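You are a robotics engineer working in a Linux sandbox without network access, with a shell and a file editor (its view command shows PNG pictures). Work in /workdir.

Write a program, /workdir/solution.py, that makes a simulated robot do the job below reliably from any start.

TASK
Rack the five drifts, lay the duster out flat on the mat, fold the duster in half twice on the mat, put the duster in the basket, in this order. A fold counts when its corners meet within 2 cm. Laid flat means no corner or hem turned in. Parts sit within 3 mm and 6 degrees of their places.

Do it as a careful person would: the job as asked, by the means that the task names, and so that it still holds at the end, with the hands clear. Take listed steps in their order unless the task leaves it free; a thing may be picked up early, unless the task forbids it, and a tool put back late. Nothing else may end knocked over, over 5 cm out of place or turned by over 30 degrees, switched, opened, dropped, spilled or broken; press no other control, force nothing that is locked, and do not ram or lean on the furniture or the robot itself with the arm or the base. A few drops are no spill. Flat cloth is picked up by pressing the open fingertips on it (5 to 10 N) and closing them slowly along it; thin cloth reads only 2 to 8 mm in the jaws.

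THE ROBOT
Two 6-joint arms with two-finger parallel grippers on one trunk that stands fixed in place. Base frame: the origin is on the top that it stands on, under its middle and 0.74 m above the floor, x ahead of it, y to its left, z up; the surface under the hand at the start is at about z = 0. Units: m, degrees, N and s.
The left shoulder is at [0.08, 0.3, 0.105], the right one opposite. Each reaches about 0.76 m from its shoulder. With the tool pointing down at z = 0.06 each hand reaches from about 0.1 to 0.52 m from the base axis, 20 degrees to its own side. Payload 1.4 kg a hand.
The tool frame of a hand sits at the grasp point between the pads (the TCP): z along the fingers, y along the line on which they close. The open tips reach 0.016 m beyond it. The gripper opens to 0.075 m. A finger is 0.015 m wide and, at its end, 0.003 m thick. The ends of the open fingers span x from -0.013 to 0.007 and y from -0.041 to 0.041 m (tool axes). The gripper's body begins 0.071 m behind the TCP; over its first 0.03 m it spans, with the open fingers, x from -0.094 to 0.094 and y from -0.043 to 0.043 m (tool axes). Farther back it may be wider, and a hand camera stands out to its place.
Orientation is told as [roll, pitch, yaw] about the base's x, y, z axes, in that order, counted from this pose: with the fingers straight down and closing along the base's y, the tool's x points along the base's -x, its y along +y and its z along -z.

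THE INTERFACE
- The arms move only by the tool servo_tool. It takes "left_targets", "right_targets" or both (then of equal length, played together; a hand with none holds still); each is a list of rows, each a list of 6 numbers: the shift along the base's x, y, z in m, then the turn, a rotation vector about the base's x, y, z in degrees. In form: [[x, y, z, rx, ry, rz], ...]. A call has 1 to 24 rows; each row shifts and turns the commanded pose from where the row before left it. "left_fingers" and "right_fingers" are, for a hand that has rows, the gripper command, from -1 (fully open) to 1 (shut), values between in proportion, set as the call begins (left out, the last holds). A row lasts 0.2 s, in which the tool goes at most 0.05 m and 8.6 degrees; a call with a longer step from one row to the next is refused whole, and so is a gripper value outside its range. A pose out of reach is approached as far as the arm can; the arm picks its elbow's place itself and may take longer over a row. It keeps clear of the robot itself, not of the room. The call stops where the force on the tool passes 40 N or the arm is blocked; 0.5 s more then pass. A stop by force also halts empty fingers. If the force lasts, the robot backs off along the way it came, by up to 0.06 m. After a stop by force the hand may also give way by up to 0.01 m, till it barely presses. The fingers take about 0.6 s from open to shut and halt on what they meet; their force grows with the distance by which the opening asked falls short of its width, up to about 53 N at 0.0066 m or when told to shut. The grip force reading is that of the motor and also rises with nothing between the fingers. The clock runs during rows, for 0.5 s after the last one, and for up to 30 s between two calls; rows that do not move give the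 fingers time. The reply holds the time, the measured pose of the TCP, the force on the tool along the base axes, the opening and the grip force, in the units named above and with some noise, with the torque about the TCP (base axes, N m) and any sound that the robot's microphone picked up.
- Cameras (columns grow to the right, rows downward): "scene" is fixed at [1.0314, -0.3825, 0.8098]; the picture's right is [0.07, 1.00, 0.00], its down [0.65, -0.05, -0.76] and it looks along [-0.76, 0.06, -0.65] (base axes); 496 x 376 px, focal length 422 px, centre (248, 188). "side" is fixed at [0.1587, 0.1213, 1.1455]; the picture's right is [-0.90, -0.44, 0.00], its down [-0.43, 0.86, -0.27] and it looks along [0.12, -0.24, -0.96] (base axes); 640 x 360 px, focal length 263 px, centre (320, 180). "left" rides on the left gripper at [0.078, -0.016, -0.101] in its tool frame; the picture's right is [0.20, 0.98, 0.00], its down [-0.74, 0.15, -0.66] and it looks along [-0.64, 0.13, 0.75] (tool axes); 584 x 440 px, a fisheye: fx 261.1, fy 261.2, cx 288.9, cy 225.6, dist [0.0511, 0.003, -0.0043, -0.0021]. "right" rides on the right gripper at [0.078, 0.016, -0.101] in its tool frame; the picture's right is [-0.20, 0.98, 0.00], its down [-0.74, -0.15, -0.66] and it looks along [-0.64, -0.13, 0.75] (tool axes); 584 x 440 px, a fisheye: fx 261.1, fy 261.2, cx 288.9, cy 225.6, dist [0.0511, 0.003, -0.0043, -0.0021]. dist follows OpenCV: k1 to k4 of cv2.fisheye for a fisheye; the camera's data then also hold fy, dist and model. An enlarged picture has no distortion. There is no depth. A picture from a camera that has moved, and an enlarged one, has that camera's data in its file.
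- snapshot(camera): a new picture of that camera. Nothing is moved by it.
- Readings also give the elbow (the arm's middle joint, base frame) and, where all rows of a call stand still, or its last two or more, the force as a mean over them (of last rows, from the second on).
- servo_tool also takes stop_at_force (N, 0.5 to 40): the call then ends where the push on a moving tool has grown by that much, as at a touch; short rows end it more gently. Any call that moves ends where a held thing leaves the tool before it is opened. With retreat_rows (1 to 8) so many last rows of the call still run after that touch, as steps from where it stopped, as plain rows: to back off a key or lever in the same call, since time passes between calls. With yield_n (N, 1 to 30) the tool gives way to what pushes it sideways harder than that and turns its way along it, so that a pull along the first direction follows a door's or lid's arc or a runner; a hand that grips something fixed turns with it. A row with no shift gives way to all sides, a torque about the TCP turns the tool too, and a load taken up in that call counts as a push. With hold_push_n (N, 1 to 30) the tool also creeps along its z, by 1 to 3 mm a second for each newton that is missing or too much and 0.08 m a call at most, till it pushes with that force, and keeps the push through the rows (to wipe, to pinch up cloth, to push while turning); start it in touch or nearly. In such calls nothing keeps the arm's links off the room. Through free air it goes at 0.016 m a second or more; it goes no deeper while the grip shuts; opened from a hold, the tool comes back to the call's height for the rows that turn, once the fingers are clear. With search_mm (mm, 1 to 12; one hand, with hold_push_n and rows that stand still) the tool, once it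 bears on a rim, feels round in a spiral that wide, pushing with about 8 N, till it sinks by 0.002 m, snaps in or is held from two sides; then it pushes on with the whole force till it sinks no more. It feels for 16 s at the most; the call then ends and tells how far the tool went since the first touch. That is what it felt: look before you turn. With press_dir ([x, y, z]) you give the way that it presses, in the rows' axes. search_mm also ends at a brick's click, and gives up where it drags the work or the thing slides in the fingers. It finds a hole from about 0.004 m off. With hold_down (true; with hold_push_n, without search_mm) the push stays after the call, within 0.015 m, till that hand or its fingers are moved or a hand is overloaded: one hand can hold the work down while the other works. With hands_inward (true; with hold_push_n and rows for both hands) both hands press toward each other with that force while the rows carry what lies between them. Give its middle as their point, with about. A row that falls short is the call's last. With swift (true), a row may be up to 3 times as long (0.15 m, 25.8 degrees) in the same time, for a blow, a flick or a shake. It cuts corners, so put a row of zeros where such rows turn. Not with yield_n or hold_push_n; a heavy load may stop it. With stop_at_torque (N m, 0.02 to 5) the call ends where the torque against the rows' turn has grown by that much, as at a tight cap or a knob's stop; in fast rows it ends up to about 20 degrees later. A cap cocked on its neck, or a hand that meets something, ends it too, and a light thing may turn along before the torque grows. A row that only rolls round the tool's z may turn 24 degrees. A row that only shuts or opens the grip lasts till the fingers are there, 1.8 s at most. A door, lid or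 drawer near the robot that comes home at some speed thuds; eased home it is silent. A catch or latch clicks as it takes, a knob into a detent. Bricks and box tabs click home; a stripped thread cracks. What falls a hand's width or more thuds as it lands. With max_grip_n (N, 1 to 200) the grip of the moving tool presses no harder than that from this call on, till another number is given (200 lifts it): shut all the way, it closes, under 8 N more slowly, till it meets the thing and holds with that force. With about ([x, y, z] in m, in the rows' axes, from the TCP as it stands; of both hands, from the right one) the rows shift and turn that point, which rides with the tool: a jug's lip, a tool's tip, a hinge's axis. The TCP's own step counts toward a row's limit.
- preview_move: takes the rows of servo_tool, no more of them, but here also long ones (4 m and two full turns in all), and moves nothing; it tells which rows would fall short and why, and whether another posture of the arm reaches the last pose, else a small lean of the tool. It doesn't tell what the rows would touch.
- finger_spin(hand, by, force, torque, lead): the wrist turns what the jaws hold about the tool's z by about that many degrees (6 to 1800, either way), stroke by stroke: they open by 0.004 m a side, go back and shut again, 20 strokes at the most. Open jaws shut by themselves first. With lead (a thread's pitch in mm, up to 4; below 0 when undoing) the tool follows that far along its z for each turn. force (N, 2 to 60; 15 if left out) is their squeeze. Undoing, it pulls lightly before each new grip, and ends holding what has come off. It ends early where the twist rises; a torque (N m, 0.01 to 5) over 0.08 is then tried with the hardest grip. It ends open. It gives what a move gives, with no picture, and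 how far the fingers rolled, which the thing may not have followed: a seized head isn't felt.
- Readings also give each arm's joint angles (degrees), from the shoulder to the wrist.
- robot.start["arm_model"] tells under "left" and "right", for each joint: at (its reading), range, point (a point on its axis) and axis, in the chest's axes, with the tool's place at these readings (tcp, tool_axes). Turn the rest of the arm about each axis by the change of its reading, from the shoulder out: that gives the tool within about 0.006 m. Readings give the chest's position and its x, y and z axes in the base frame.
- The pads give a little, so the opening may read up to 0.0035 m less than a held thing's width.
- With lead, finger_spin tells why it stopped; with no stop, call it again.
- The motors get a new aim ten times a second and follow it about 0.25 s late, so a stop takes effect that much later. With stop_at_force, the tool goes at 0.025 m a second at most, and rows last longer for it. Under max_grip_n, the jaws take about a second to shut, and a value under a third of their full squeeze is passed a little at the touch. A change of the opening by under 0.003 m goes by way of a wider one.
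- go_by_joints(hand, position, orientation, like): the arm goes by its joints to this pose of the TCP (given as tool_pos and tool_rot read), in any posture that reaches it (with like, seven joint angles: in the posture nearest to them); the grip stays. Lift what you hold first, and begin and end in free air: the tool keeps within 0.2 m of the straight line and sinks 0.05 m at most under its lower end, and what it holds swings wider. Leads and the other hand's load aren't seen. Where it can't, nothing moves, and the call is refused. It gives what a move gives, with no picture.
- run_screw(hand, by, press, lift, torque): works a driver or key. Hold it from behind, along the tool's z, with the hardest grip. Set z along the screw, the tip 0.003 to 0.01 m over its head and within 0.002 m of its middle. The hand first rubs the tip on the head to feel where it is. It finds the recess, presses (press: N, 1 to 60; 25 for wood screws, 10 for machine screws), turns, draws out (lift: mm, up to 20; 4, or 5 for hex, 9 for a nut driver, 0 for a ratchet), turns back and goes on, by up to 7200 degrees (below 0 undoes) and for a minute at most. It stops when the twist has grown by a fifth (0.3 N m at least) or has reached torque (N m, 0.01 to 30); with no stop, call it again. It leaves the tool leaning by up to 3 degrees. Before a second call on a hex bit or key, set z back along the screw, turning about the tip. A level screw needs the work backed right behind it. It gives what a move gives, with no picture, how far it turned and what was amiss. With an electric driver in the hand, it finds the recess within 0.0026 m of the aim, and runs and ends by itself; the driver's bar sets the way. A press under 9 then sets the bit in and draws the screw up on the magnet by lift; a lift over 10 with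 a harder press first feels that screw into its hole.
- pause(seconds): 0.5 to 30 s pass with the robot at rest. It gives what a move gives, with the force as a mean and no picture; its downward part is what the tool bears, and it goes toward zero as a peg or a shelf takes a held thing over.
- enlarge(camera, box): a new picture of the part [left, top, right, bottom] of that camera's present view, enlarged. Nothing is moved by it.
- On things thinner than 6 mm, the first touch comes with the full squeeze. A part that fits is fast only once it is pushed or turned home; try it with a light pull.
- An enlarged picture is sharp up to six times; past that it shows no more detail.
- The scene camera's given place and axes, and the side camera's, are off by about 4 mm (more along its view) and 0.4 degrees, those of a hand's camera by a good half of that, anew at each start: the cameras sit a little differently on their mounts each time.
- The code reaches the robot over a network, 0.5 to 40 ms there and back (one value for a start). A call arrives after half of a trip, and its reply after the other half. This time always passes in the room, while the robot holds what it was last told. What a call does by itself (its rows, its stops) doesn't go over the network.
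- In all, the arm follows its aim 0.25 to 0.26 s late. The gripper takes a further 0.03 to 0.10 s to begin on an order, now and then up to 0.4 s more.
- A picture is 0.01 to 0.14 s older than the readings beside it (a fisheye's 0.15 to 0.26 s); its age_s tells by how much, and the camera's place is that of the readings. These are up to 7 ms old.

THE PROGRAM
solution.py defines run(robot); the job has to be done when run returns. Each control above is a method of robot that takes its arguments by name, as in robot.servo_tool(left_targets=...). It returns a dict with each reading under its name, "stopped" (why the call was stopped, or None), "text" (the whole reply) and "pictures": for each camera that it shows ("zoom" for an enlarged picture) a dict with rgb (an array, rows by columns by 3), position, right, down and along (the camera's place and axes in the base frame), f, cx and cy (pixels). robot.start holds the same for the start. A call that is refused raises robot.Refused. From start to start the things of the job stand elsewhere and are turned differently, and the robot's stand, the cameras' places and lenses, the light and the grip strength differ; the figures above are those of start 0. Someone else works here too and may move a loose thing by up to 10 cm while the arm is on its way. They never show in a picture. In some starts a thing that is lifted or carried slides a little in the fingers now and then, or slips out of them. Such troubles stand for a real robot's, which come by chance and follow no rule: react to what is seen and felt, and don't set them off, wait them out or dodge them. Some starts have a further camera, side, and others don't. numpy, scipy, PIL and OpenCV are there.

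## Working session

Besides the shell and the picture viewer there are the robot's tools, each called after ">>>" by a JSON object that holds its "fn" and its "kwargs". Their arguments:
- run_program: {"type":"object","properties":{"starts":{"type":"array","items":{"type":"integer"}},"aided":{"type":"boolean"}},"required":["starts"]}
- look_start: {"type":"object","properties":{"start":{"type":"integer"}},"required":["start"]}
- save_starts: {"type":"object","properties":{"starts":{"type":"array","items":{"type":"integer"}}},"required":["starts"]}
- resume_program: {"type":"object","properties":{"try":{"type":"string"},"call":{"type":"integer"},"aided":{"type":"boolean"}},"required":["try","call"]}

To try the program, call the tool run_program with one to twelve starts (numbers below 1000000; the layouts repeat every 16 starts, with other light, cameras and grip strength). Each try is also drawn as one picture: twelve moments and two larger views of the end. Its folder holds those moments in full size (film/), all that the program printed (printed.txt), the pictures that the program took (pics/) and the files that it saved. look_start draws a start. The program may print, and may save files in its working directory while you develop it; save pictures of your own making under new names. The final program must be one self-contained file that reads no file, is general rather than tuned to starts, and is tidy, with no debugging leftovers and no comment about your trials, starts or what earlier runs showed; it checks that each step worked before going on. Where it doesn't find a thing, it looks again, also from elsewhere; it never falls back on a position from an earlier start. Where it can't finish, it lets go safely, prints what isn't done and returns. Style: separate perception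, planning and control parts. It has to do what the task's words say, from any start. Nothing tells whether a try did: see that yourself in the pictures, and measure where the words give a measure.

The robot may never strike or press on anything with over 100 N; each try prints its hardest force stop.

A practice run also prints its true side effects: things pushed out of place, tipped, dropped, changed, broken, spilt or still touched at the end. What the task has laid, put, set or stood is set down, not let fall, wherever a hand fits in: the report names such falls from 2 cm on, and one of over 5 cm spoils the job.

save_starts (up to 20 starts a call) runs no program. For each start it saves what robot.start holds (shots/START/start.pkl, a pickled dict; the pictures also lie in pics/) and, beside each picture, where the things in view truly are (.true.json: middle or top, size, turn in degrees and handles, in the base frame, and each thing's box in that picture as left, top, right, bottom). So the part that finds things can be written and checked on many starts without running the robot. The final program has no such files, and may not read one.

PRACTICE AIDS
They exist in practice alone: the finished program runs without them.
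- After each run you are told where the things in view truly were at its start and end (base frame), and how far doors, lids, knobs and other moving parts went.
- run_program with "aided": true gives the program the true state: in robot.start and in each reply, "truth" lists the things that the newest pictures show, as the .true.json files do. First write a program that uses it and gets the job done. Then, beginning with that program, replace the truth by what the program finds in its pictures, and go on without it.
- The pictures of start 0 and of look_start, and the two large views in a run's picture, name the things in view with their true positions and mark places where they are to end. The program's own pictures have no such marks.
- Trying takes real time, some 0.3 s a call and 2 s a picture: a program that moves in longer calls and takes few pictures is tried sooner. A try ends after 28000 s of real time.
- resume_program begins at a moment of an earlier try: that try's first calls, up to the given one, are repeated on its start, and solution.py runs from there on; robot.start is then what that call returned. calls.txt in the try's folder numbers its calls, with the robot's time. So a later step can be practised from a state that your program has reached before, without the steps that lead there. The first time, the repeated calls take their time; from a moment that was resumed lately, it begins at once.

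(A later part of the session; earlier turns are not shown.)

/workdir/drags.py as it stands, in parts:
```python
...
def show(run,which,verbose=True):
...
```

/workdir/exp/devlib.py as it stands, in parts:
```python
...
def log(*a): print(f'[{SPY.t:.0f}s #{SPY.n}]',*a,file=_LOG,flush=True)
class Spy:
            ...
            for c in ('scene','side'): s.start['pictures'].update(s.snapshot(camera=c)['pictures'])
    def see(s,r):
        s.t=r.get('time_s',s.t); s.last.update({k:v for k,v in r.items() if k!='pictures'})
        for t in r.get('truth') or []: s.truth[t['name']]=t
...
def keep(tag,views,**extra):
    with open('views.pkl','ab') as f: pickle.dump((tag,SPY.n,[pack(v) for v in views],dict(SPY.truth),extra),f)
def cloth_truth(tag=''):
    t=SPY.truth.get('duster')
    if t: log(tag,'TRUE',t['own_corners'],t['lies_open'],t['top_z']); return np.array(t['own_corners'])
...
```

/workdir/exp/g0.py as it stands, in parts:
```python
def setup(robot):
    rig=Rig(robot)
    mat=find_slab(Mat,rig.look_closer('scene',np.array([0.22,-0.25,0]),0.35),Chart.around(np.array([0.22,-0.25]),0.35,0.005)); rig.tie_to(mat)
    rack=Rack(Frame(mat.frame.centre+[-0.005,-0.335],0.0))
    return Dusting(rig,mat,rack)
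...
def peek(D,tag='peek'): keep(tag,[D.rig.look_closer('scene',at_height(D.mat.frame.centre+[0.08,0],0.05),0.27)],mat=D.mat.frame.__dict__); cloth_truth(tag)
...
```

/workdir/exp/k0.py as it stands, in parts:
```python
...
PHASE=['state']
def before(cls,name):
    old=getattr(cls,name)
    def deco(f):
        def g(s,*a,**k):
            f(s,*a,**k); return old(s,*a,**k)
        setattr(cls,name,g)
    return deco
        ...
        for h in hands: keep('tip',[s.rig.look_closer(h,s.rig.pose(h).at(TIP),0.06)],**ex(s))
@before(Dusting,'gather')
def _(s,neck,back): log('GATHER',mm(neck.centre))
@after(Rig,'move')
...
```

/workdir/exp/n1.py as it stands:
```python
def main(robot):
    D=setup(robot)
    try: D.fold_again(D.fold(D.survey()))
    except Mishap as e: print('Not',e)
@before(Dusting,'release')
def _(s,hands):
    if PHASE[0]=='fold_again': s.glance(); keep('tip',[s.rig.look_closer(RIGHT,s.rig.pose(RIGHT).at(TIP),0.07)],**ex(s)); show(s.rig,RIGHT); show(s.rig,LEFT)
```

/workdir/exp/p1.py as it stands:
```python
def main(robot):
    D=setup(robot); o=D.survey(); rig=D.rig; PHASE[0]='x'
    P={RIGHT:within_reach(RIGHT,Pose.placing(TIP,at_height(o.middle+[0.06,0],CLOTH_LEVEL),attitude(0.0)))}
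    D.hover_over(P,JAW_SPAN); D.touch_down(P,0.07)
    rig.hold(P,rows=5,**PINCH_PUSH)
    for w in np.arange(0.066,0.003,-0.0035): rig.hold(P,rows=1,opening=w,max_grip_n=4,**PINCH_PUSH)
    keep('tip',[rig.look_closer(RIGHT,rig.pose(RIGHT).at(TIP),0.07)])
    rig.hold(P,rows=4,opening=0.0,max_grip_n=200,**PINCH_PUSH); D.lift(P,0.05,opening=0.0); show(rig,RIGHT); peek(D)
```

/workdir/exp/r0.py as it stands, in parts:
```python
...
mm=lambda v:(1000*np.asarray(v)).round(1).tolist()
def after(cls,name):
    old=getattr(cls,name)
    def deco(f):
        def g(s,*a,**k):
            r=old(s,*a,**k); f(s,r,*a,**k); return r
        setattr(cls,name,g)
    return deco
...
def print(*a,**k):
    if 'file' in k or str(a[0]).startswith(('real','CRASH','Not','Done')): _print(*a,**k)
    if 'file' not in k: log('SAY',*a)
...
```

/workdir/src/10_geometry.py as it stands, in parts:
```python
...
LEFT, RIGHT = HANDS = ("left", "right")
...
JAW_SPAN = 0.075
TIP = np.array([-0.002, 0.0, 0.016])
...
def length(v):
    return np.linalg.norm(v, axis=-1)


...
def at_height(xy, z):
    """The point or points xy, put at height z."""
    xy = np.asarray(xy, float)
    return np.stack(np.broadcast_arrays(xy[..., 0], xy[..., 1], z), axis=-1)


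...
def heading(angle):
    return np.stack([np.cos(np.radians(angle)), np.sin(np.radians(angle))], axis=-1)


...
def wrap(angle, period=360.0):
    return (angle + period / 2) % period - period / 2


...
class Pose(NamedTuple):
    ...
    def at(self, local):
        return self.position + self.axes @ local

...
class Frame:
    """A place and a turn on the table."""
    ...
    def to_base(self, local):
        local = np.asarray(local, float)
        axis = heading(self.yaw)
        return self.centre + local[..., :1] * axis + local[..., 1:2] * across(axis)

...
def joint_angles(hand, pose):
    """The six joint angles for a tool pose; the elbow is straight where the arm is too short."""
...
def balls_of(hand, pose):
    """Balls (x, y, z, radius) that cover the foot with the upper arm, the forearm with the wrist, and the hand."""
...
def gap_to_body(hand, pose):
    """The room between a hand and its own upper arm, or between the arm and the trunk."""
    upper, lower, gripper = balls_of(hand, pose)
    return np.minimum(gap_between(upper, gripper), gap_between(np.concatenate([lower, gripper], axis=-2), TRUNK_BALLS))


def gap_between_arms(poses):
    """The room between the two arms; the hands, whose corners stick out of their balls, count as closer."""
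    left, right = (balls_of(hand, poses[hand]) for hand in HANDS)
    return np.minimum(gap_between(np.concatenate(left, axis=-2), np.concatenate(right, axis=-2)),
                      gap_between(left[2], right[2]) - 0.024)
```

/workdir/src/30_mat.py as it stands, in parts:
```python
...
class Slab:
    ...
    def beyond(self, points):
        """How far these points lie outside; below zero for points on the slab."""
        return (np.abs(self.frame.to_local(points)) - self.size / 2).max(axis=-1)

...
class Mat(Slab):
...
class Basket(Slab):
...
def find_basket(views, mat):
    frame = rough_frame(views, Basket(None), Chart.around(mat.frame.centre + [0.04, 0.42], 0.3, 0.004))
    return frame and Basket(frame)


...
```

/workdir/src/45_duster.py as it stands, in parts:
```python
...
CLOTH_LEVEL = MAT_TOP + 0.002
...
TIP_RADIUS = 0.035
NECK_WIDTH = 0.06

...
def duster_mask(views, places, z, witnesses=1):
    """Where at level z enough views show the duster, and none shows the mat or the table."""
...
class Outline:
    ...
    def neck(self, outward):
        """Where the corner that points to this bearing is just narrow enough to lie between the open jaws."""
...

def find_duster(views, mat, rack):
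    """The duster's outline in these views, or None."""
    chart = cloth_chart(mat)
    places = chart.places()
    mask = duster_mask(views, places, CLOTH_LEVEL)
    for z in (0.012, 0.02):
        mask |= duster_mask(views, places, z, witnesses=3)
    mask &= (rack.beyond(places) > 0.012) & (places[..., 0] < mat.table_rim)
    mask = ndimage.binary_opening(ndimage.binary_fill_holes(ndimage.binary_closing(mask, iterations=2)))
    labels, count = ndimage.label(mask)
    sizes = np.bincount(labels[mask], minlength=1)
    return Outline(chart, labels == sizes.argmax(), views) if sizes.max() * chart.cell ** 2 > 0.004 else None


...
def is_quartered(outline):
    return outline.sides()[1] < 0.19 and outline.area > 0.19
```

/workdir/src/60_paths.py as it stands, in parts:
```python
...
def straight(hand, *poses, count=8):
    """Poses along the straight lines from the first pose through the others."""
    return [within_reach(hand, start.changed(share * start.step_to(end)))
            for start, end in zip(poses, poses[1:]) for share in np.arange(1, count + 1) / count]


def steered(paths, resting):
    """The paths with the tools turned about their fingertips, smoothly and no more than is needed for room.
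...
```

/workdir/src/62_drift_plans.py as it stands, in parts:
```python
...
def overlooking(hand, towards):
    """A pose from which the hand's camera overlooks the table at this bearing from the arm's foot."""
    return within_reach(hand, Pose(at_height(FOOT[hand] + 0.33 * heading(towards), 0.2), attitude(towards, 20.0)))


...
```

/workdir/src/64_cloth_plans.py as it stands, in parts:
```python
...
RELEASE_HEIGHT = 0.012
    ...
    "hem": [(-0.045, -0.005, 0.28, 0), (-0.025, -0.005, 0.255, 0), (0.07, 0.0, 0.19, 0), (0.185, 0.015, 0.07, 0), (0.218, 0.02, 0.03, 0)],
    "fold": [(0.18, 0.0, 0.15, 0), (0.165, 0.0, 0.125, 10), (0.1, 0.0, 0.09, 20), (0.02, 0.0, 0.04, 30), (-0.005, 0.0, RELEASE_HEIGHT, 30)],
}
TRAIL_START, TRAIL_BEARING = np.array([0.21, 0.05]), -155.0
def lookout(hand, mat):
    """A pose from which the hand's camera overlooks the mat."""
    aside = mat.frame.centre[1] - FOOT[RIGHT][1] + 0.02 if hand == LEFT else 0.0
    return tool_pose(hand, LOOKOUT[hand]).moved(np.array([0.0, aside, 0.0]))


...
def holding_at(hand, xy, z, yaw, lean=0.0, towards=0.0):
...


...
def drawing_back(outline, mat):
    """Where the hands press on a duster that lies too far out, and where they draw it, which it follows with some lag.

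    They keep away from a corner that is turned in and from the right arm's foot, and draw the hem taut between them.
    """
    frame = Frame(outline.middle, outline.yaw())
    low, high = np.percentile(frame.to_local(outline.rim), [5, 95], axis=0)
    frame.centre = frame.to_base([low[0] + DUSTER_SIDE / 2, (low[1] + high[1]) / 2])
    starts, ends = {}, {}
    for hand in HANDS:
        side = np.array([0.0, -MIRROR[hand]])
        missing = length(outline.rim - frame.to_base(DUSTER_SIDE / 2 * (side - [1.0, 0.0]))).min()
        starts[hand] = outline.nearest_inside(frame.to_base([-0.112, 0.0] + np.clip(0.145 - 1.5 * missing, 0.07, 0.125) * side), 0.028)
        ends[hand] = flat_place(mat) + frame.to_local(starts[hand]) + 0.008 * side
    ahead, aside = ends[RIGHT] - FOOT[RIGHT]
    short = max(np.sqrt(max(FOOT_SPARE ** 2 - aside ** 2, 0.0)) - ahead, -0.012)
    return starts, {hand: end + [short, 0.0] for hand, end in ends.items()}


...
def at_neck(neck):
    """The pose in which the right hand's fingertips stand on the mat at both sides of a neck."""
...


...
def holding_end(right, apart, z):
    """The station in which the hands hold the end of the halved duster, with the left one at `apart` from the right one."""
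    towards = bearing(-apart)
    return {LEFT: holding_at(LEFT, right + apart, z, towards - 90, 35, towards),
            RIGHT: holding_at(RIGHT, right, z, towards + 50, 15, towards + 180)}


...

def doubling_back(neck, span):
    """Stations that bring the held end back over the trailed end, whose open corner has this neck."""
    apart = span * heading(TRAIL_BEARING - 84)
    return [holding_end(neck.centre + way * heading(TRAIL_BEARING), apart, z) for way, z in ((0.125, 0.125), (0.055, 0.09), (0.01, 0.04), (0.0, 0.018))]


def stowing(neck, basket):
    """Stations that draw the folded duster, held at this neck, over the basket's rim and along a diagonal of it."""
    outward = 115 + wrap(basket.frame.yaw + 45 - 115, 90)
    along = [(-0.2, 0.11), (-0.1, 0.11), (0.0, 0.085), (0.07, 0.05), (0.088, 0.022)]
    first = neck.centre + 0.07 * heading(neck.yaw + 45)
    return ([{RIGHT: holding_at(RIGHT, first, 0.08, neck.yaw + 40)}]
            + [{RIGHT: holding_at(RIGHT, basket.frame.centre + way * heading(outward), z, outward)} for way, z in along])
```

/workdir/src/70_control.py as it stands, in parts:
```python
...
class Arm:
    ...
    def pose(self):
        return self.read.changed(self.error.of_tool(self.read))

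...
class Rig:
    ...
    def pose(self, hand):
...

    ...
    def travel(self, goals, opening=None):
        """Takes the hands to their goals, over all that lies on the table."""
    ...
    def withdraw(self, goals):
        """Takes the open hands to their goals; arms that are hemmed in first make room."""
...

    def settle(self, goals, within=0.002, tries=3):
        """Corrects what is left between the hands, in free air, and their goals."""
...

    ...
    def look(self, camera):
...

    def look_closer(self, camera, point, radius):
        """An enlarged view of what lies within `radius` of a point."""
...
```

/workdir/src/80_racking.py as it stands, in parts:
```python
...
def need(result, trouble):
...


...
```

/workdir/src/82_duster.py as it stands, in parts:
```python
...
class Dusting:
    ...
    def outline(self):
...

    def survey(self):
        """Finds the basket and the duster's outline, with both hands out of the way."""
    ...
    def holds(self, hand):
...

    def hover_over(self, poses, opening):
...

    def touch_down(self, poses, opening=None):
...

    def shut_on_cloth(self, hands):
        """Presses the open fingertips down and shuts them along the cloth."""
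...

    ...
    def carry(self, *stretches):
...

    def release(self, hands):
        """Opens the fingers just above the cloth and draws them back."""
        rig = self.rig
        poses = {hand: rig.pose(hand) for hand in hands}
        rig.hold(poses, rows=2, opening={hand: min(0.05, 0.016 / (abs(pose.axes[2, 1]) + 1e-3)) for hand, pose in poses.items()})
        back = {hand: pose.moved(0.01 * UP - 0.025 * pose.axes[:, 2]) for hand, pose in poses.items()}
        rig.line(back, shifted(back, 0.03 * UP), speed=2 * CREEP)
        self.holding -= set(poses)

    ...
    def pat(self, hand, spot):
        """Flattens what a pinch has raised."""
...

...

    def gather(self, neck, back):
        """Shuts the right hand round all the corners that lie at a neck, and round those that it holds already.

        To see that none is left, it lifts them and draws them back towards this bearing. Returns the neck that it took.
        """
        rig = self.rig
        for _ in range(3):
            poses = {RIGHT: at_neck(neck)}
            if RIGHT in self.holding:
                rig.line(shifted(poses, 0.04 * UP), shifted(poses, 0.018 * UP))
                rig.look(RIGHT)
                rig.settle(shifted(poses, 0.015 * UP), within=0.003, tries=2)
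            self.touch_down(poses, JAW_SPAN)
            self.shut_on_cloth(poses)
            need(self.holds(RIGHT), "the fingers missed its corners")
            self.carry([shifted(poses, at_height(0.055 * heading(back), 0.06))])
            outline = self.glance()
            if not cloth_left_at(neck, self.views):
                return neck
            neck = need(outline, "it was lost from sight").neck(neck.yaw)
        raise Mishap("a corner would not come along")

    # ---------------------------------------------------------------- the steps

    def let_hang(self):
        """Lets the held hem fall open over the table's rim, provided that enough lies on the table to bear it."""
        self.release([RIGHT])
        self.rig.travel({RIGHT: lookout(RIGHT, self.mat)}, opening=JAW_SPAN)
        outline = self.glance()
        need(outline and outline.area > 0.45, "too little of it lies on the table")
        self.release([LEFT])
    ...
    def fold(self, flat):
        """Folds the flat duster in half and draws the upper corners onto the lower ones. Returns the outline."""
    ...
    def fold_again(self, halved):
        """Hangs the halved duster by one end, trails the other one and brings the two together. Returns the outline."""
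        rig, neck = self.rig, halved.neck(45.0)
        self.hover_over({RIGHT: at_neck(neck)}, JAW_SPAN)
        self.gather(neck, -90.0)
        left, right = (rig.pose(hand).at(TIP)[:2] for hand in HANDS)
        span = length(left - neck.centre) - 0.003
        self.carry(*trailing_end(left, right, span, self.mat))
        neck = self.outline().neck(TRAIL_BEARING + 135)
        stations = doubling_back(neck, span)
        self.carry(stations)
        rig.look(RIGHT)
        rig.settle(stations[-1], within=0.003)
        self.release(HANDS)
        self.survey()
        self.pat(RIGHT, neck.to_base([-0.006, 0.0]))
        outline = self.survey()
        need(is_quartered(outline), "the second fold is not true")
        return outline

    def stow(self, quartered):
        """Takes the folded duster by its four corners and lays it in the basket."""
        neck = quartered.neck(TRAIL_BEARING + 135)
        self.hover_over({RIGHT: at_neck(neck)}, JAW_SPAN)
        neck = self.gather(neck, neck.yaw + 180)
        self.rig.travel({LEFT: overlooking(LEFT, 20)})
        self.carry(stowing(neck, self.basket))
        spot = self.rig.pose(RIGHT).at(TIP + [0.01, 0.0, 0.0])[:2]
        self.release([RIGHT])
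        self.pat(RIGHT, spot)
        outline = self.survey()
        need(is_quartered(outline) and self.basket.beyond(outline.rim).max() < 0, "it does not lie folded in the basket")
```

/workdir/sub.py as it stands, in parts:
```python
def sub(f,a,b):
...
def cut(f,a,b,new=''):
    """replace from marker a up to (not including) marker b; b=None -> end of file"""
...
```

>>> {"fn": "resume_program", "kwargs": {"try": "049_start102", "call": 427, "aided": true}}

```text
start 102: the program ran to its end; ended at 618 s after 38 calls; force stops 0; side effects: duster is still touched; picture: runs/051_start102/film.png
truly, at the start (base frame, m): red bearing drift middle [0.347, -0.655, 0.025], turned -113.0 degrees; purple bearing drift middle [0.392, -0.455, 0.025], turned -76.0 degrees; blue bearing drift middle [0.327, -0.498, 0.025], turned 173.0 degrees; green bearing drift middle [0.408, -0.546, 0.025], turned 87.0 degrees; orange bearing drift middle [0.295, -0.696, 0.025], turned -63.0 degrees; duster middle [0.183, -0.155, 0.027], its own corners [[0.144, -0.205, 0.004], [0.087, -0.149, 0.005], [0.217, -0.168, 0.067], [0.267, -0.205, 0.004]], 19% lying open; mat top [0.22, -0.2, 0.003], turned 90.0 degrees; cloth basket top [0.261, 0.221, 0.004], turned 83.0 degrees; basket middle [0.261, 0.221, 0.02], turned 83.0 degrees; clipboard middle [-0.105, -0.62, 0.009], turned 176.0 degrees
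truly, at the end (base frame, m): red bearing drift middle [0.227, -0.583, 0.033], turned -121.0 degrees; purple bearing drift middle [0.227, -0.535, 0.033], turned -101.0 degrees; blue bearing drift middle [0.227, -0.487, 0.033], turned 163.0 degrees; green bearing drift middle [0.175, -0.563, 0.033], turned 62.0 degrees; orange bearing drift middle [0.175, -0.507, 0.033], turned -43.0 degrees; duster middle [0.357, -0.261, 0.011], its own corners [[0.438, -0.119, 0.006], [0.417, -0.105, 0.004], [0.424, -0.423, 0.004], [0.457, -0.367, 0.002]], 50% lying open; mat top [0.22, -0.2, 0.003], turned 90.0 degrees; cloth basket top [0.261, 0.221, 0.004], turned 83.0 degrees; basket middle [0.261, 0.221, 0.02], turned 83.0 degrees
real 67 cpu 2
```

```bash
cd /workdir && ./show 3 400
```

```text
051_start102
[577s #8] STATE TRUE [[0.415, -0.101, 0.009], [0.417, -0.105, 0.004], [0.424, -0.423, 0.004], [0.425, -0.417, 0.013]] 0.52 0.014
[577s #8]   area 0.53 [164.5, 324.5] 01:7 23:11 open 0.52 [([278.2, -429.6], 0.31), ([428.2, -428.1], 0.29), ([416.2, -104.1], 0.29), ([263.2, -116.1], 0.29)]
[604s #27]   STOPPED: stopped in row 1 (right hand): the held thing left the tool; the commanded pose is now the measured one
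[618s #37]  right [ 0.411 -0.265  0.045] w 0.0026 F [0.3, 0.2, -2.2] g 10.5
[618s #38] peek TRUE [[0.438, -0.119, 0.006], [0.417, -0.105, 0.004], [0.424, -0.423, 0.004], [0.457, -0.367, 0.002]] 0.5 0.059
```

View /workdir/my/m.png

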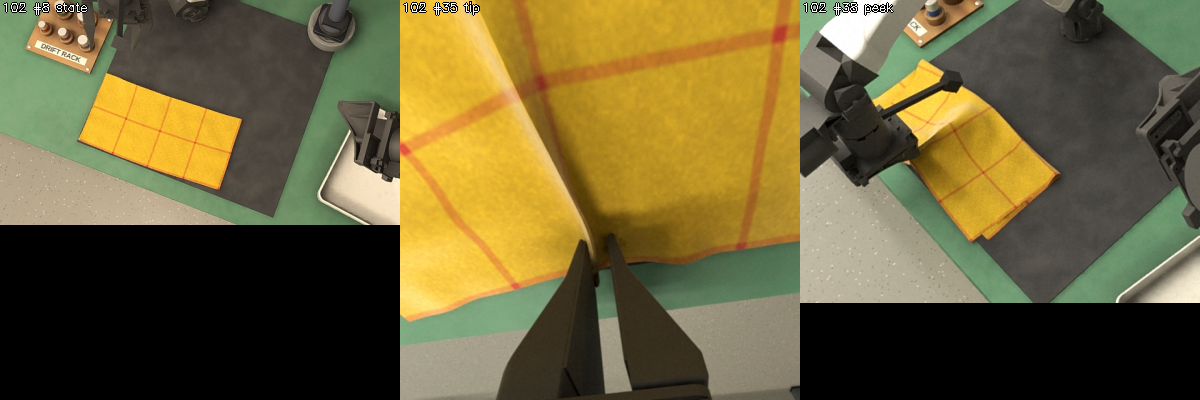

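```bash
cd /workdir && python3 - <<'F'
from sub import *
P='src/64_cloth_plans.py'; D='src/82_duster.py'
sub('src/45_duster.py',"NECK_WIDTH = 0.06","NECK_WIDTH = 0.05")
sub(P,"holding_at(LEFT, right + apart, z, towards","holding_at(LEFT, right + apart, max(z, 0.032), towards")
sub(P,"    return [holding_end(neck.centre + way * heading(TRAIL_BEARING), apart, z) for way, z in ((0.125, 0.125), (0.055, 0.09), (0.01, 0.04), (0.0, 0.018))]",
"""    return [holding_end(neck.to_base([-0.008, 0.0]) + way * heading(TRAIL_BEARING), apart, z)
            for way, z in ((0.12, 0.125), (0.05, 0.09), (0.008, 0.04), (0.0, 0.02))]""")
sub(D,"def release(self, hands):","def release(self, hands, opening=0.05):")
sub(D,"{hand: min(0.05, 0.016","{hand: min(opening, 0.016")
sub(D,"""        self.release(HANDS)
        self.survey()
        self.pat(RIGHT, neck.to_base([-0.006, 0.0]))""","""        for hand in HANDS:
            self.release([hand], 0.022)
        self.survey()
        self.pat(RIGHT, neck.to_base([-0.014, 0.0]))""")
s=open('exp/n1.py').read()
open('exp/n3.py','w').write(s.replace("D.fold_again(D.fold(D.survey()))","D.holding={LEFT}; o=D.outline(); D.basket=find_basket(D.views+list(map(D.rig.look,D.rig.fixed)),D.mat); D.fold_again(o)"))
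sub('exp/devlib.py',"    def see(s,r):","        s.start['pictures']=dict(sorted(s.start['pictures'].items()))\n    def see(s,r):")
F
./mk r0 g0 k0 n3
```

```text
(no output)
```

>>> {"fn": "resume_program", "kwargs": {"try": "050_start102", "call": 441, "aided": true}}

```text
start 102: the program ran to its end; ended at 620 s after 37 calls; force stops 0; side effects: duster is still touched; picture: runs/052_start102/film.png
truly, at the start (base frame, m): red bearing drift middle [0.347, -0.655, 0.025], turned -113.0 degrees; purple bearing drift middle [0.392, -0.455, 0.025], turned -76.0 degrees; blue bearing drift middle [0.327, -0.498, 0.025], turned 173.0 degrees; green bearing drift middle [0.408, -0.546, 0.025], turned 87.0 degrees; orange bearing drift middle [0.295, -0.696, 0.025], turned -63.0 degrees; duster middle [0.183, -0.155, 0.027], its own corners [[0.144, -0.205, 0.004], [0.087, -0.149, 0.005], [0.217, -0.168, 0.067], [0.267, -0.205, 0.004]], 19% lying open; mat top [0.22, -0.2, 0.003], turned 90.0 degrees; cloth basket top [0.261, 0.221, 0.004], turned 83.0 degrees; basket middle [0.261, 0.221, 0.02], turned 83.0 degrees; clipboard middle [-0.105, -0.62, 0.009], turned 176.0 degrees
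truly, at the end (base frame, m): red bearing drift middle [0.227, -0.583, 0.033], turned -121.0 degrees; purple bearing drift middle [0.227, -0.535, 0.033], turned -101.0 degrees; blue bearing drift middle [0.227, -0.487, 0.033], turned 164.0 degrees; green bearing drift middle [0.175, -0.563, 0.033], turned 62.0 degrees; orange bearing drift middle [0.175, -0.507, 0.033], turned -43.0 degrees; duster middle [0.328, -0.238, 0.014], its own corners [[0.429, -0.264, 0.033], [0.43, -0.259, 0.006], [0.43, -0.264, 0.015], [0.394, -0.299, 0.004]], 25% lying open; mat top [0.22, -0.2, 0.003], turned 90.0 degrees; cloth basket top [0.261, 0.221, 0.004], turned 83.0 degrees; basket middle [0.261, 0.221, 0.02], turned 83.0 degrees
CRASH TypeError('_() takes 2 positional arguments but 3 were given') [('main', 2382), ('g', 2335), ('fold_again', 2194), ('g', 2335)]
real 81 cpu 6
```

```bash
cd /workdir && ./show 4 380
```

```text
052_start102
[579s #7] STATE TRUE [[0.419, -0.103, 0.009], [0.42, -0.106, 0.004], [0.416, -0.423, 0.004], [0.417, -0.418, 0.012]] 0.5 0.024
[579s #7]   area 0.51 [160.9, 319.4] 01:6 23:9 open 0.5 [([264.1, -425.1], 0.28), ([420.1, -426.6], 0.28), ([417.1, -120.6], 0.34), ([285.1, -111.6], 0.21), ([268.6, -161
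[579s #9] PHASE fold_again 01:6 23:9 open 0.5
[588s #12] GATHER [405.7, -129.0]
[600s #21]   shut {'right': (0.0031, 36.3)}
[602s #26] STATE TRUE [[0.404, -0.159, 0.076], [0.409, -0.162, 0.052], [0.435, -0.392, 0.004], [0.433, -0.39, 0.01]] 0.42 0.082
[602s #26]   area 0.39 [164.5, 288.2] 01:25 23:7 open 0.42
[612s #32] STATE TRUE [[0.26, -0.35, 0.148], [0.265, -0.349, 0.118], [0.432, -0.271, 0.007], [0.394, -0.299, 0.004]] 0.31 0.149
[612s #32]   area 0.3 [156.0, 222.0] 01:30 23:47 open 0.31
[620s #37] Traceback (most recent call last):
  File "solution.py", line 2273, in run
    try: main(Spy(robot))
         ~~~~^^^^^^^^^^^^
  File "solution.py", line 2382, in main
    try: D.holding={LEFT}; o=D.outline(); D.basket=find_basket(D.views+list(map(D.rig.look,D.rig.fixed)),D.mat); D.fold_again(o)
                                                                                                                 ~~~~~~~~~~~~^^^
  File "solution.py", line 2335, in g
    f(s,*a,**k); return old(s,*a,**k)
                        ~~~^^^^^^^^^^
  File "solution.py", line 2194, in fold_again
    self.release([hand], 0.022)
    ~~~~~~~~~~~~^^^^^^^^^^^^^^^
  File "solution.py", line 2335, in g
    f(s,*a,**k); return old(s,*a,**k)
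    ~^^^^^^^^^^
TypeError: _() takes 2 positional arguments but 3 were given

[620s #37] SAY CRASH TypeError('_() takes 2 positional arguments but 3 were given') [('main', 2382), ('g', 2335), ('fold_again', 2194), ('g', 2335)]
```

View /workdir/my/m.png

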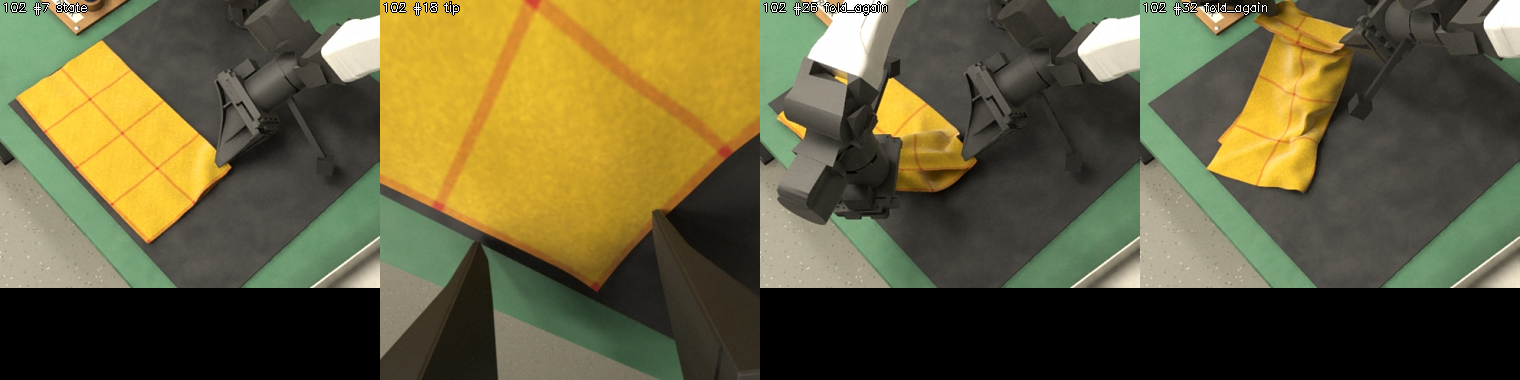

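```bash
cd /workdir && python3 - <<'F'
from sub import *
P='src/64_cloth_plans.py'; D='src/82_duster.py'
sub(P,"(0.1, 0.0, 0.09, 20), (0.02, 0.0, 0.04, 30), (-0.005, 0.0, RELEASE_HEIGHT, 30)","(0.1, 0.0, 0.09, 20), (0.005, 0.0, 0.04, 30), (-0.022, 0.0, RELEASE_HEIGHT, 30)")
sub('src/45_duster.py',"def find_duster(views, mat, rack):","def find_duster(views, mat, rack, level=CLOTH_LEVEL):")
sub('src/45_duster.py',"mask = duster_mask(views, places, CLOTH_LEVEL)\n","mask = duster_mask(views, places, level)\n")
cut(D,"    def gather","    # ---------------------------------------------------------------- the steps",'''    def gather(self, neck):
        """Shuts the right hand round all the layers at a neck, which it first looks at closely. Returns the neck that it took."""
        self.hover_over({RIGHT: at_neck(neck)}, JAW_SPAN)
        view = self.rig.look_closer(RIGHT, at_height(neck.centre, CLOTH_LEVEL), 0.08)
        neck = need(find_duster([view], self.mat, self.rack, CLOTH_LEVEL + 0.004), "it is not where it was").neck(neck.yaw)
        self.touch_down({RIGHT: at_neck(neck)})
        self.shut_on_cloth([RIGHT])
        need(self.holds(RIGHT), "the fingers missed its corner")
        return neck

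''')
cut(D,"        rig, neck = self.rig, halved.neck","        left, right = (rig.pose(hand)",'''        rig, neck = self.rig, self.gather(halved.neck(45.0))
''')
sub('exp/n3.py',"def _(s,hands):\n    if PHASE[0]=='fold_again'","def _(s,hands,*a):\n    if PHASE[0]=='fold_again'")
sub('exp/n1.py',"def _(s,hands):\n    if PHASE[0]=='fold_again'","def _(s,hands,*a):\n    if PHASE[0]=='fold_again'")
sub('exp/k0.py',"@before(Dusting,'gather')\ndef _(s,neck,back): log('GATHER',mm(neck.centre))","@after(Dusting,'gather')\ndef _(s,r,neck): log('GATHER',mm(neck.centre),mm(r.centre)); show(s.rig,RIGHT); keep('tip',[s.rig.look_closer('scene',s.rig.pose(RIGHT).at(TIP),0.08)]); cloth_truth()")
F
./mk r0 g0 k0 n3
```

```text
(no output)
```

>>> {"fn": "resume_program", "kwargs": {"try": "050_start102", "call": 441, "aided": true}}

```text
start 102: the program ran to its end; ended at 652 s after 73 calls; force stops 0; side effects: none; picture: runs/053_start102/film.png
truly, at the start (base frame, m): red bearing drift middle [0.347, -0.655, 0.025], turned -113.0 degrees; purple bearing drift middle [0.392, -0.455, 0.025], turned -76.0 degrees; blue bearing drift middle [0.327, -0.498, 0.025], turned 173.0 degrees; green bearing drift middle [0.408, -0.546, 0.025], turned 87.0 degrees; orange bearing drift middle [0.295, -0.696, 0.025], turned -63.0 degrees; duster middle [0.183, -0.155, 0.027], its own corners [[0.144, -0.205, 0.004], [0.087, -0.149, 0.005], [0.217, -0.168, 0.067], [0.267, -0.205, 0.004]], 19% lying open; mat top [0.22, -0.2, 0.003], turned 90.0 degrees; cloth basket top [0.261, 0.221, 0.004], turned 83.0 degrees; basket middle [0.261, 0.221, 0.02], turned 83.0 degrees; clipboard middle [-0.105, -0.62, 0.009], turned 176.0 degrees
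truly, at the end (base frame, m): red bearing drift middle [0.227, -0.583, 0.033], turned -121.0 degrees; purple bearing drift middle [0.227, -0.535, 0.033], turned -101.0 degrees; blue bearing drift middle [0.227, -0.487, 0.033], turned 164.0 degrees; green bearing drift middle [0.175, -0.563, 0.033], turned 62.0 degrees; orange bearing drift middle [0.175, -0.507, 0.033], turned -43.0 degrees; duster middle [0.324, -0.26, 0.009], its own corners [[0.424, -0.296, 0.01], [0.404, -0.299, 0.008], [0.429, -0.291, 0.009], [0.416, -0.302, 0.004]], 26% lying open; mat top [0.22, -0.2, 0.003], turned 90.0 degrees; cloth basket top [0.261, 0.221, 0.004], turned 83.0 degrees; basket middle [0.261, 0.221, 0.02], turned 83.0 degrees
real 129 cpu 9
```

```bash
cd /workdir && ./show 4 380
```

```text
053_start102
[579s #7] STATE TRUE [[0.419, -0.103, 0.009], [0.42, -0.106, 0.004], [0.416, -0.423, 0.004], [0.417, -0.418, 0.012]] 0.5 0.024
[579s #7]   area 0.52 [161.4, 320.8] 01:6 23:9 open 0.5 [([264.2, -425.1], 0.28), ([420.2, -426.6], 0.28), ([403.7, -108.6], 0.35), ([280.7, -110.1], 0.19), ([268.7, -159
[579s #9] PHASE fold_again 01:6 23:9 open 0.5
[599s #23]   shut {'right': (0.0024, 54.5)}
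[599s #23] GATHER [406.6, -128.3] [405.5, -121.9]
[599s #23]  right [ 0.407 -0.121  0.023] w 0.0024 F [-0.9, -1.3, -2.5] g 54.5
[599s #24]  TRUE [[0.414, -0.11, 0.04], [0.409, -0.115, 0.021], [0.418, -0.419, 0.004], [0.419, -0.414, 0.009]] 0.48 0.051
[608s #30] STATE TRUE [[0.248, -0.342, 0.161], [0.243, -0.336, 0.14], [0.429, -0.291, 0.008], [0.416, -0.301, 0.004]] 0.34 0.166
[608s #30]   area 0.34 [181.2, 206.2] 01:22 23:17 open 0.34
[617s #39] STATE TRUE [[0.417, -0.292, 0.031], [0.407, -0.286, 0.012], [0.429, -0.291, 0.009], [0.416, -0.302, 0.004]] 0.26 0.05
[617s #39]   area 0.24 [165.0, 169.7] 01:22 02:25 03:29 12:23 13:20 23:18 open 0.26
[617s #41]  right [ 0.404 -0.291  0.019] w 0.0024 F [-3.5, -0.5, 0.5] g 55.1
[617s #41]  left [ 0.344 -0.192  0.034] w 0.0026 F [-2.7, 3.8, -0.1] g 8.3
[621s #47] STATE TRUE [[0.418, -0.291, 0.031], [0.407, -0.285, 0.012], [0.429, -0.291, 0.009], [0.416, -0.302, 0.004]] 0.26 0.047
[621s #47]   area 0.25 [164.4, 169.0] 01:23 02:25 03:29 12:23 13:21 23:18 open 0.26
[621s #49]  right [ 0.404 -0.291  0.019] w 0.0024 F [-3.0, -0.1, -0.7] g 54.4
[621s #49]  left [ 0.337 -0.18   0.088] w 0.0218 F [0.9, 0.7, -2.5] g 0.2
[631s #56] STATE TRUE [[0.422, -0.297, 0.031], [0.407, -0.295, 0.007], [0.429, -0.291, 0.009], [0.416, -0.302, 0.004]] 0.26 0.034
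[631s #56]   area 0.27 [162.8, 165.4] 01:28 02:24 03:28 12:22 13:12 23:18 open 0.26
[651s #71] STATE TRUE [[0.424, -0.296, 0.01], [0.404, -0.299, 0.008], [0.429, -0.291, 0.009], [0.416, -0.302, 0.004]] 0.26 0.023
[651s #71]   area 0.27 [162.6, 165.2] 01:20 02:7 03:12 12:26 13:13 23:18 open 0.26
```

View /workdir/my/m.png

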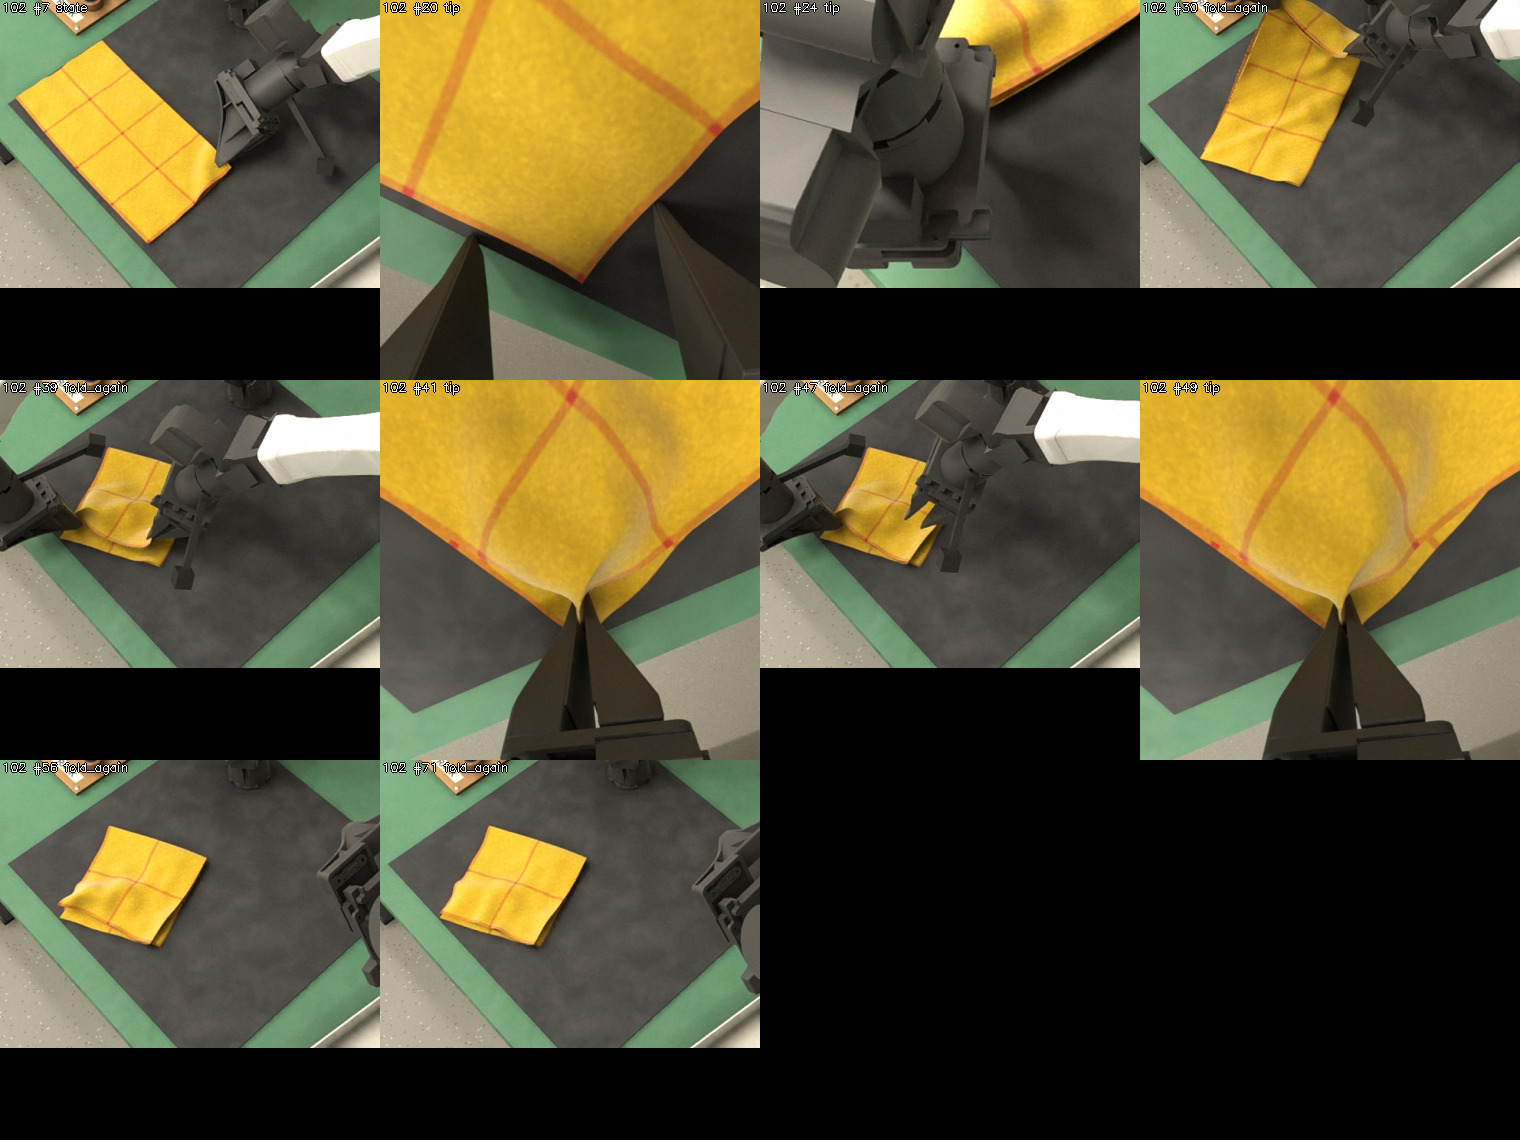

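```bash
cd /workdir && python3 - <<'F'
from sub import *
P='src/64_cloth_plans.py'; D='src/82_duster.py'
cut(P,"def doubling_back",None,'''def doubling_back(neck, span):
    """Stations that bring the held end back over the trailed end, whose open corner has this neck.

    They go a little too far and come back, so that the held tips trail as they touch down.
    """
    over = [(neck.centre + way * heading(TRAIL_BEARING), z) for way, z in ((0.125, 0.125), (0.05, 0.09))]
    down = [(neck.to_base([way, 0.0]), z) for way, z in ((0.008, 0.05), (0.01, 0.026), (-0.004, 0.018))]
    return [holding_end(xy, span * heading(TRAIL_BEARING - 88), z) for xy, z in over + down]


def stowing(neck, basket):
    """Stations that draw the folded duster, held at this neck, over the basket's rim and along a diagonal of it."""
    diagonal = Frame(basket.frame.centre, 45 + wrap(basket.frame.yaw, 90))
    way = [(neck.centre + [-0.02, 0.04], 0.05, neck.yaw - 25)]
    way += [(np.maximum(diagonal.to_base(place), [0.15, -np.inf]), z, diagonal.yaw + turned) for place, z, turned in (
        ([-0.18, -0.04], 0.085, 40), ([-0.1, 0.01], 0.085, 15), ([0.0, 0.008], 0.075, 0), ([0.07, 0.0], 0.05, 0), ([0.09, 0.0], 0.02, 0))]
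    return [{RIGHT: holding_at(RIGHT, *station)} for station in way]
''')
cut(D,"    def stow",None,'''    def stow(self, quartered):
        """Takes the folded duster by the corner where all its layers are joined, and lays it in the basket."""
        neck = self.gather(quartered.neck(TRAIL_BEARING + 295))
        self.rig.withdraw({LEFT: overlooking(LEFT, 45)})
        self.carry(stowing(neck, self.basket))
        self.release([RIGHT], 0.025)
        outline = self.survey()
        need(is_quartered(outline) and self.basket.beyond(outline.rim).max() < 0, "it does not lie folded in the basket")
''')
open('exp/n4.py','w').write('''def main(robot):
    D=setup(robot); rig=D.rig; D.holding=set(HANDS); PHASE[0]='x'
    neck=D.outline().neck(TRAIL_BEARING+135); log(mm(neck.centre))
    st=doubling_back(neck,length((rig.pose(LEFT).at(TIP)-rig.pose(RIGHT).at(TIP))[:2])); D.carry(st); rig.look(RIGHT); rig.settle(st[-1],within=0.003); show(rig,RIGHT); peek(D)
    for h in HANDS: D.release([h],0.022)
    D.survey(); D.pat(RIGHT, neck.to_base([-0.014, 0.0]))
    try: D.stow(D.survey())
    except Mishap as e: print('Not',e)
''')
open('exp/k0.py','a').write('''_st=stowing
@after(Dusting,'release')
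def _(s,r,*a):
    if PHASE[0]=='stow':
        s.rig.travel({RIGHT:lookout(RIGHT,s.mat)}); keep('basket',[s.rig.look_closer('scene',at_height(s.basket.frame.centre,0.0),0.17)])
''')
F
./mk r0 g0 k0 n4; cat > /tmp/a.py <<'F'
from dev import *
for bx,by,yaw in((0.21,0.07,0),(0.21,0.22,10),(0.31,0.22,-10),(0.26,0.221,-7)):
    mat=Mat(Frame(np.array([0.22,-0.3 if by<0.15 else -0.2]),0.0))
    neck=Frame(np.array([0.235,-0.23]),140.); P=at_neck(neck)
    now={LEFT:overlooking(LEFT,45),RIGHT:P}; st=stowing(neck,Basket(Frame(np.array([bx,by]),yaw)))
    path=steered({RIGHT:straight(RIGHT,P,*(s[RIGHT] for s in st),count=3)},now)[RIGHT]
    for p in [P]+path[2::3]: print(p.at(TIP).round(2),joint_angles(RIGHT,p).round(),round(float(gap_to_body(RIGHT,p)),3),round(float(gap_between_arms({**now,RIGHT:p})),3),round(float(np.degrees(np.arccos(-p.axes[2,2])))),(balls_of(RIGHT,p)[2][0]).round(2))
    print()
F
python3 - < /tmp/a.py
```

```text
[ 0.24 -0.23  0.01] [  34.  -18.  144.   54.   90. -106.] 0.027 0.398 0 [ 0.31 -0.29  0.14  0.04]
[ 0.22 -0.19  0.05] [ 47. -14. 130.  64.  90. -68.] 0.063 0.36 0 [ 0.25 -0.27  0.18  0.04]
[ 0.15 -0.09  0.08] [ 70.   0. 110.  70.  90. -15.] 0.048 0.249 0 [ 0.14 -0.18  0.22  0.04]
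[0.15 0.01 0.08] [72. 20. 87. 73. 90. 12.] 0.051 0.169 0 [ 0.1  -0.07  0.22  0.04]
[0.2  0.08 0.08] [67. 33. 70. 72. 90. 22.] 0.059 0.158 6 [ 0.13 -0.    0.2   0.04]
[0.26 0.12 0.05] [63. 52. 42. 80. 90. 18.] 0.091 0.157 6 [0.19 0.04 0.17 0.04]
[0.27 0.13 0.02] [62. 48. 56. 64. 90. 17.] 0.122 0.157 12 [0.2  0.05 0.13 0.04]

[ 0.24 -0.23  0.01] [  34.  -18.  144.   54.   90. -106.] 0.027 0.398 0 [ 0.31 -0.29  0.14  0.04]
[ 0.22 -0.19  0.05] [ 47. -14. 130.  64.  90. -68.] 0.063 0.36 0 [ 0.25 -0.27  0.18  0.04]
[0.15 0.05 0.08] [ 78.  29.  73.  78.  90. -17.] 0.053 0.125 0 [ 0.16 -0.04  0.22  0.04]
[0.15 0.14 0.08] [78. 40. 55. 73. 90.  8.] 0.042 0.068 12 [0.11 0.03 0.2  0.04]
[0.2  0.22 0.08] [73. 43. 57. 50. 89. 18.] 0.076 0.075 30 [0.14 0.1  0.15 0.04]
[0.25 0.28 0.05] [70. 56. 41. 47. 89. 16.] 0.088 0.072 36 [0.18 0.14 0.11 0.04]
[0.26 0.29 0.02] [70. 54. 54. 29. 89. 15.] 0.091 0.071 42 [0.19 0.16 0.06 0.04]

[ 0.24 -0.23  0.01] [  34.  -18.  144.   54.   90. -106.] 0.027 0.398 0 [ 0.31 -0.29  0.14  0.04]
[ 0.22 -0.19  0.05] [ 47. -14. 130.  64.  90. -68.] 0.063 0.36 0 [ 0.25 -0.27  0.18  0.04]
[0.19 0.08 0.08] [72. 34. 65. 75. 90. -3.] 0.077 0.119 6 [ 0.16 -0.02  0.21  0.04]
[0.22 0.17 0.09] [69. 46. 46. 70. 89. 19.] 0.088 0.117 18 [0.15 0.07 0.18 0.04]
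[0.31 0.23 0.08] [63. 45. 55. 43. 89. 28.] 0.121 0.138 36 [0.2  0.12 0.13 0.04]
[0.37 0.26 0.05] [59. 58. 41. 39. 89. 25.] 0.134 0.149 42 [0.26 0.15 0.09 0.04]
[0.38 0.27 0.02] [59. 57. 53. 22. 89. 24.] 0.137 0.156 48 [0.27 0.16 0.05 0.04]

[ 0.24 -0.23  0.01] [  34.  -18.  144.   54.   90. -106.] 0.027 0.398 0 [ 0.31 -0.29  0.14  0.04]
[ 0.22 -0.19  0.05] [ 47. -14. 130.  64.  90. -68.] 0.063 0.36 0 [ 0.25 -0.27  0.18  0.04]
[0.15 0.08 0.08] [77. 30. 71. 73. 90. -1.] 0.055 0.11 6 [ 0.13 -0.02  0.21  0.04]
[0.18 0.17 0.08] [74. 40. 57. 66. 89. 21.] 0.048 0.085 18 [0.11 0.06 0.18 0.04]
[0.26 0.23 0.08] [67. 48. 49. 54. 89. 30.] 0.1 0.112 30 [0.16 0.12 0.15 0.04]
[0.32 0.26 0.05] [64. 50. 55. 32. 89. 26.] 0.116 0.12 42 [0.21 0.15 0.09 0.04]
[0.33 0.28 0.02] [63. 57. 50. 31. 89. 25.] 0.119 0.12 42 [0.23 0.16 0.06 0.04]
```

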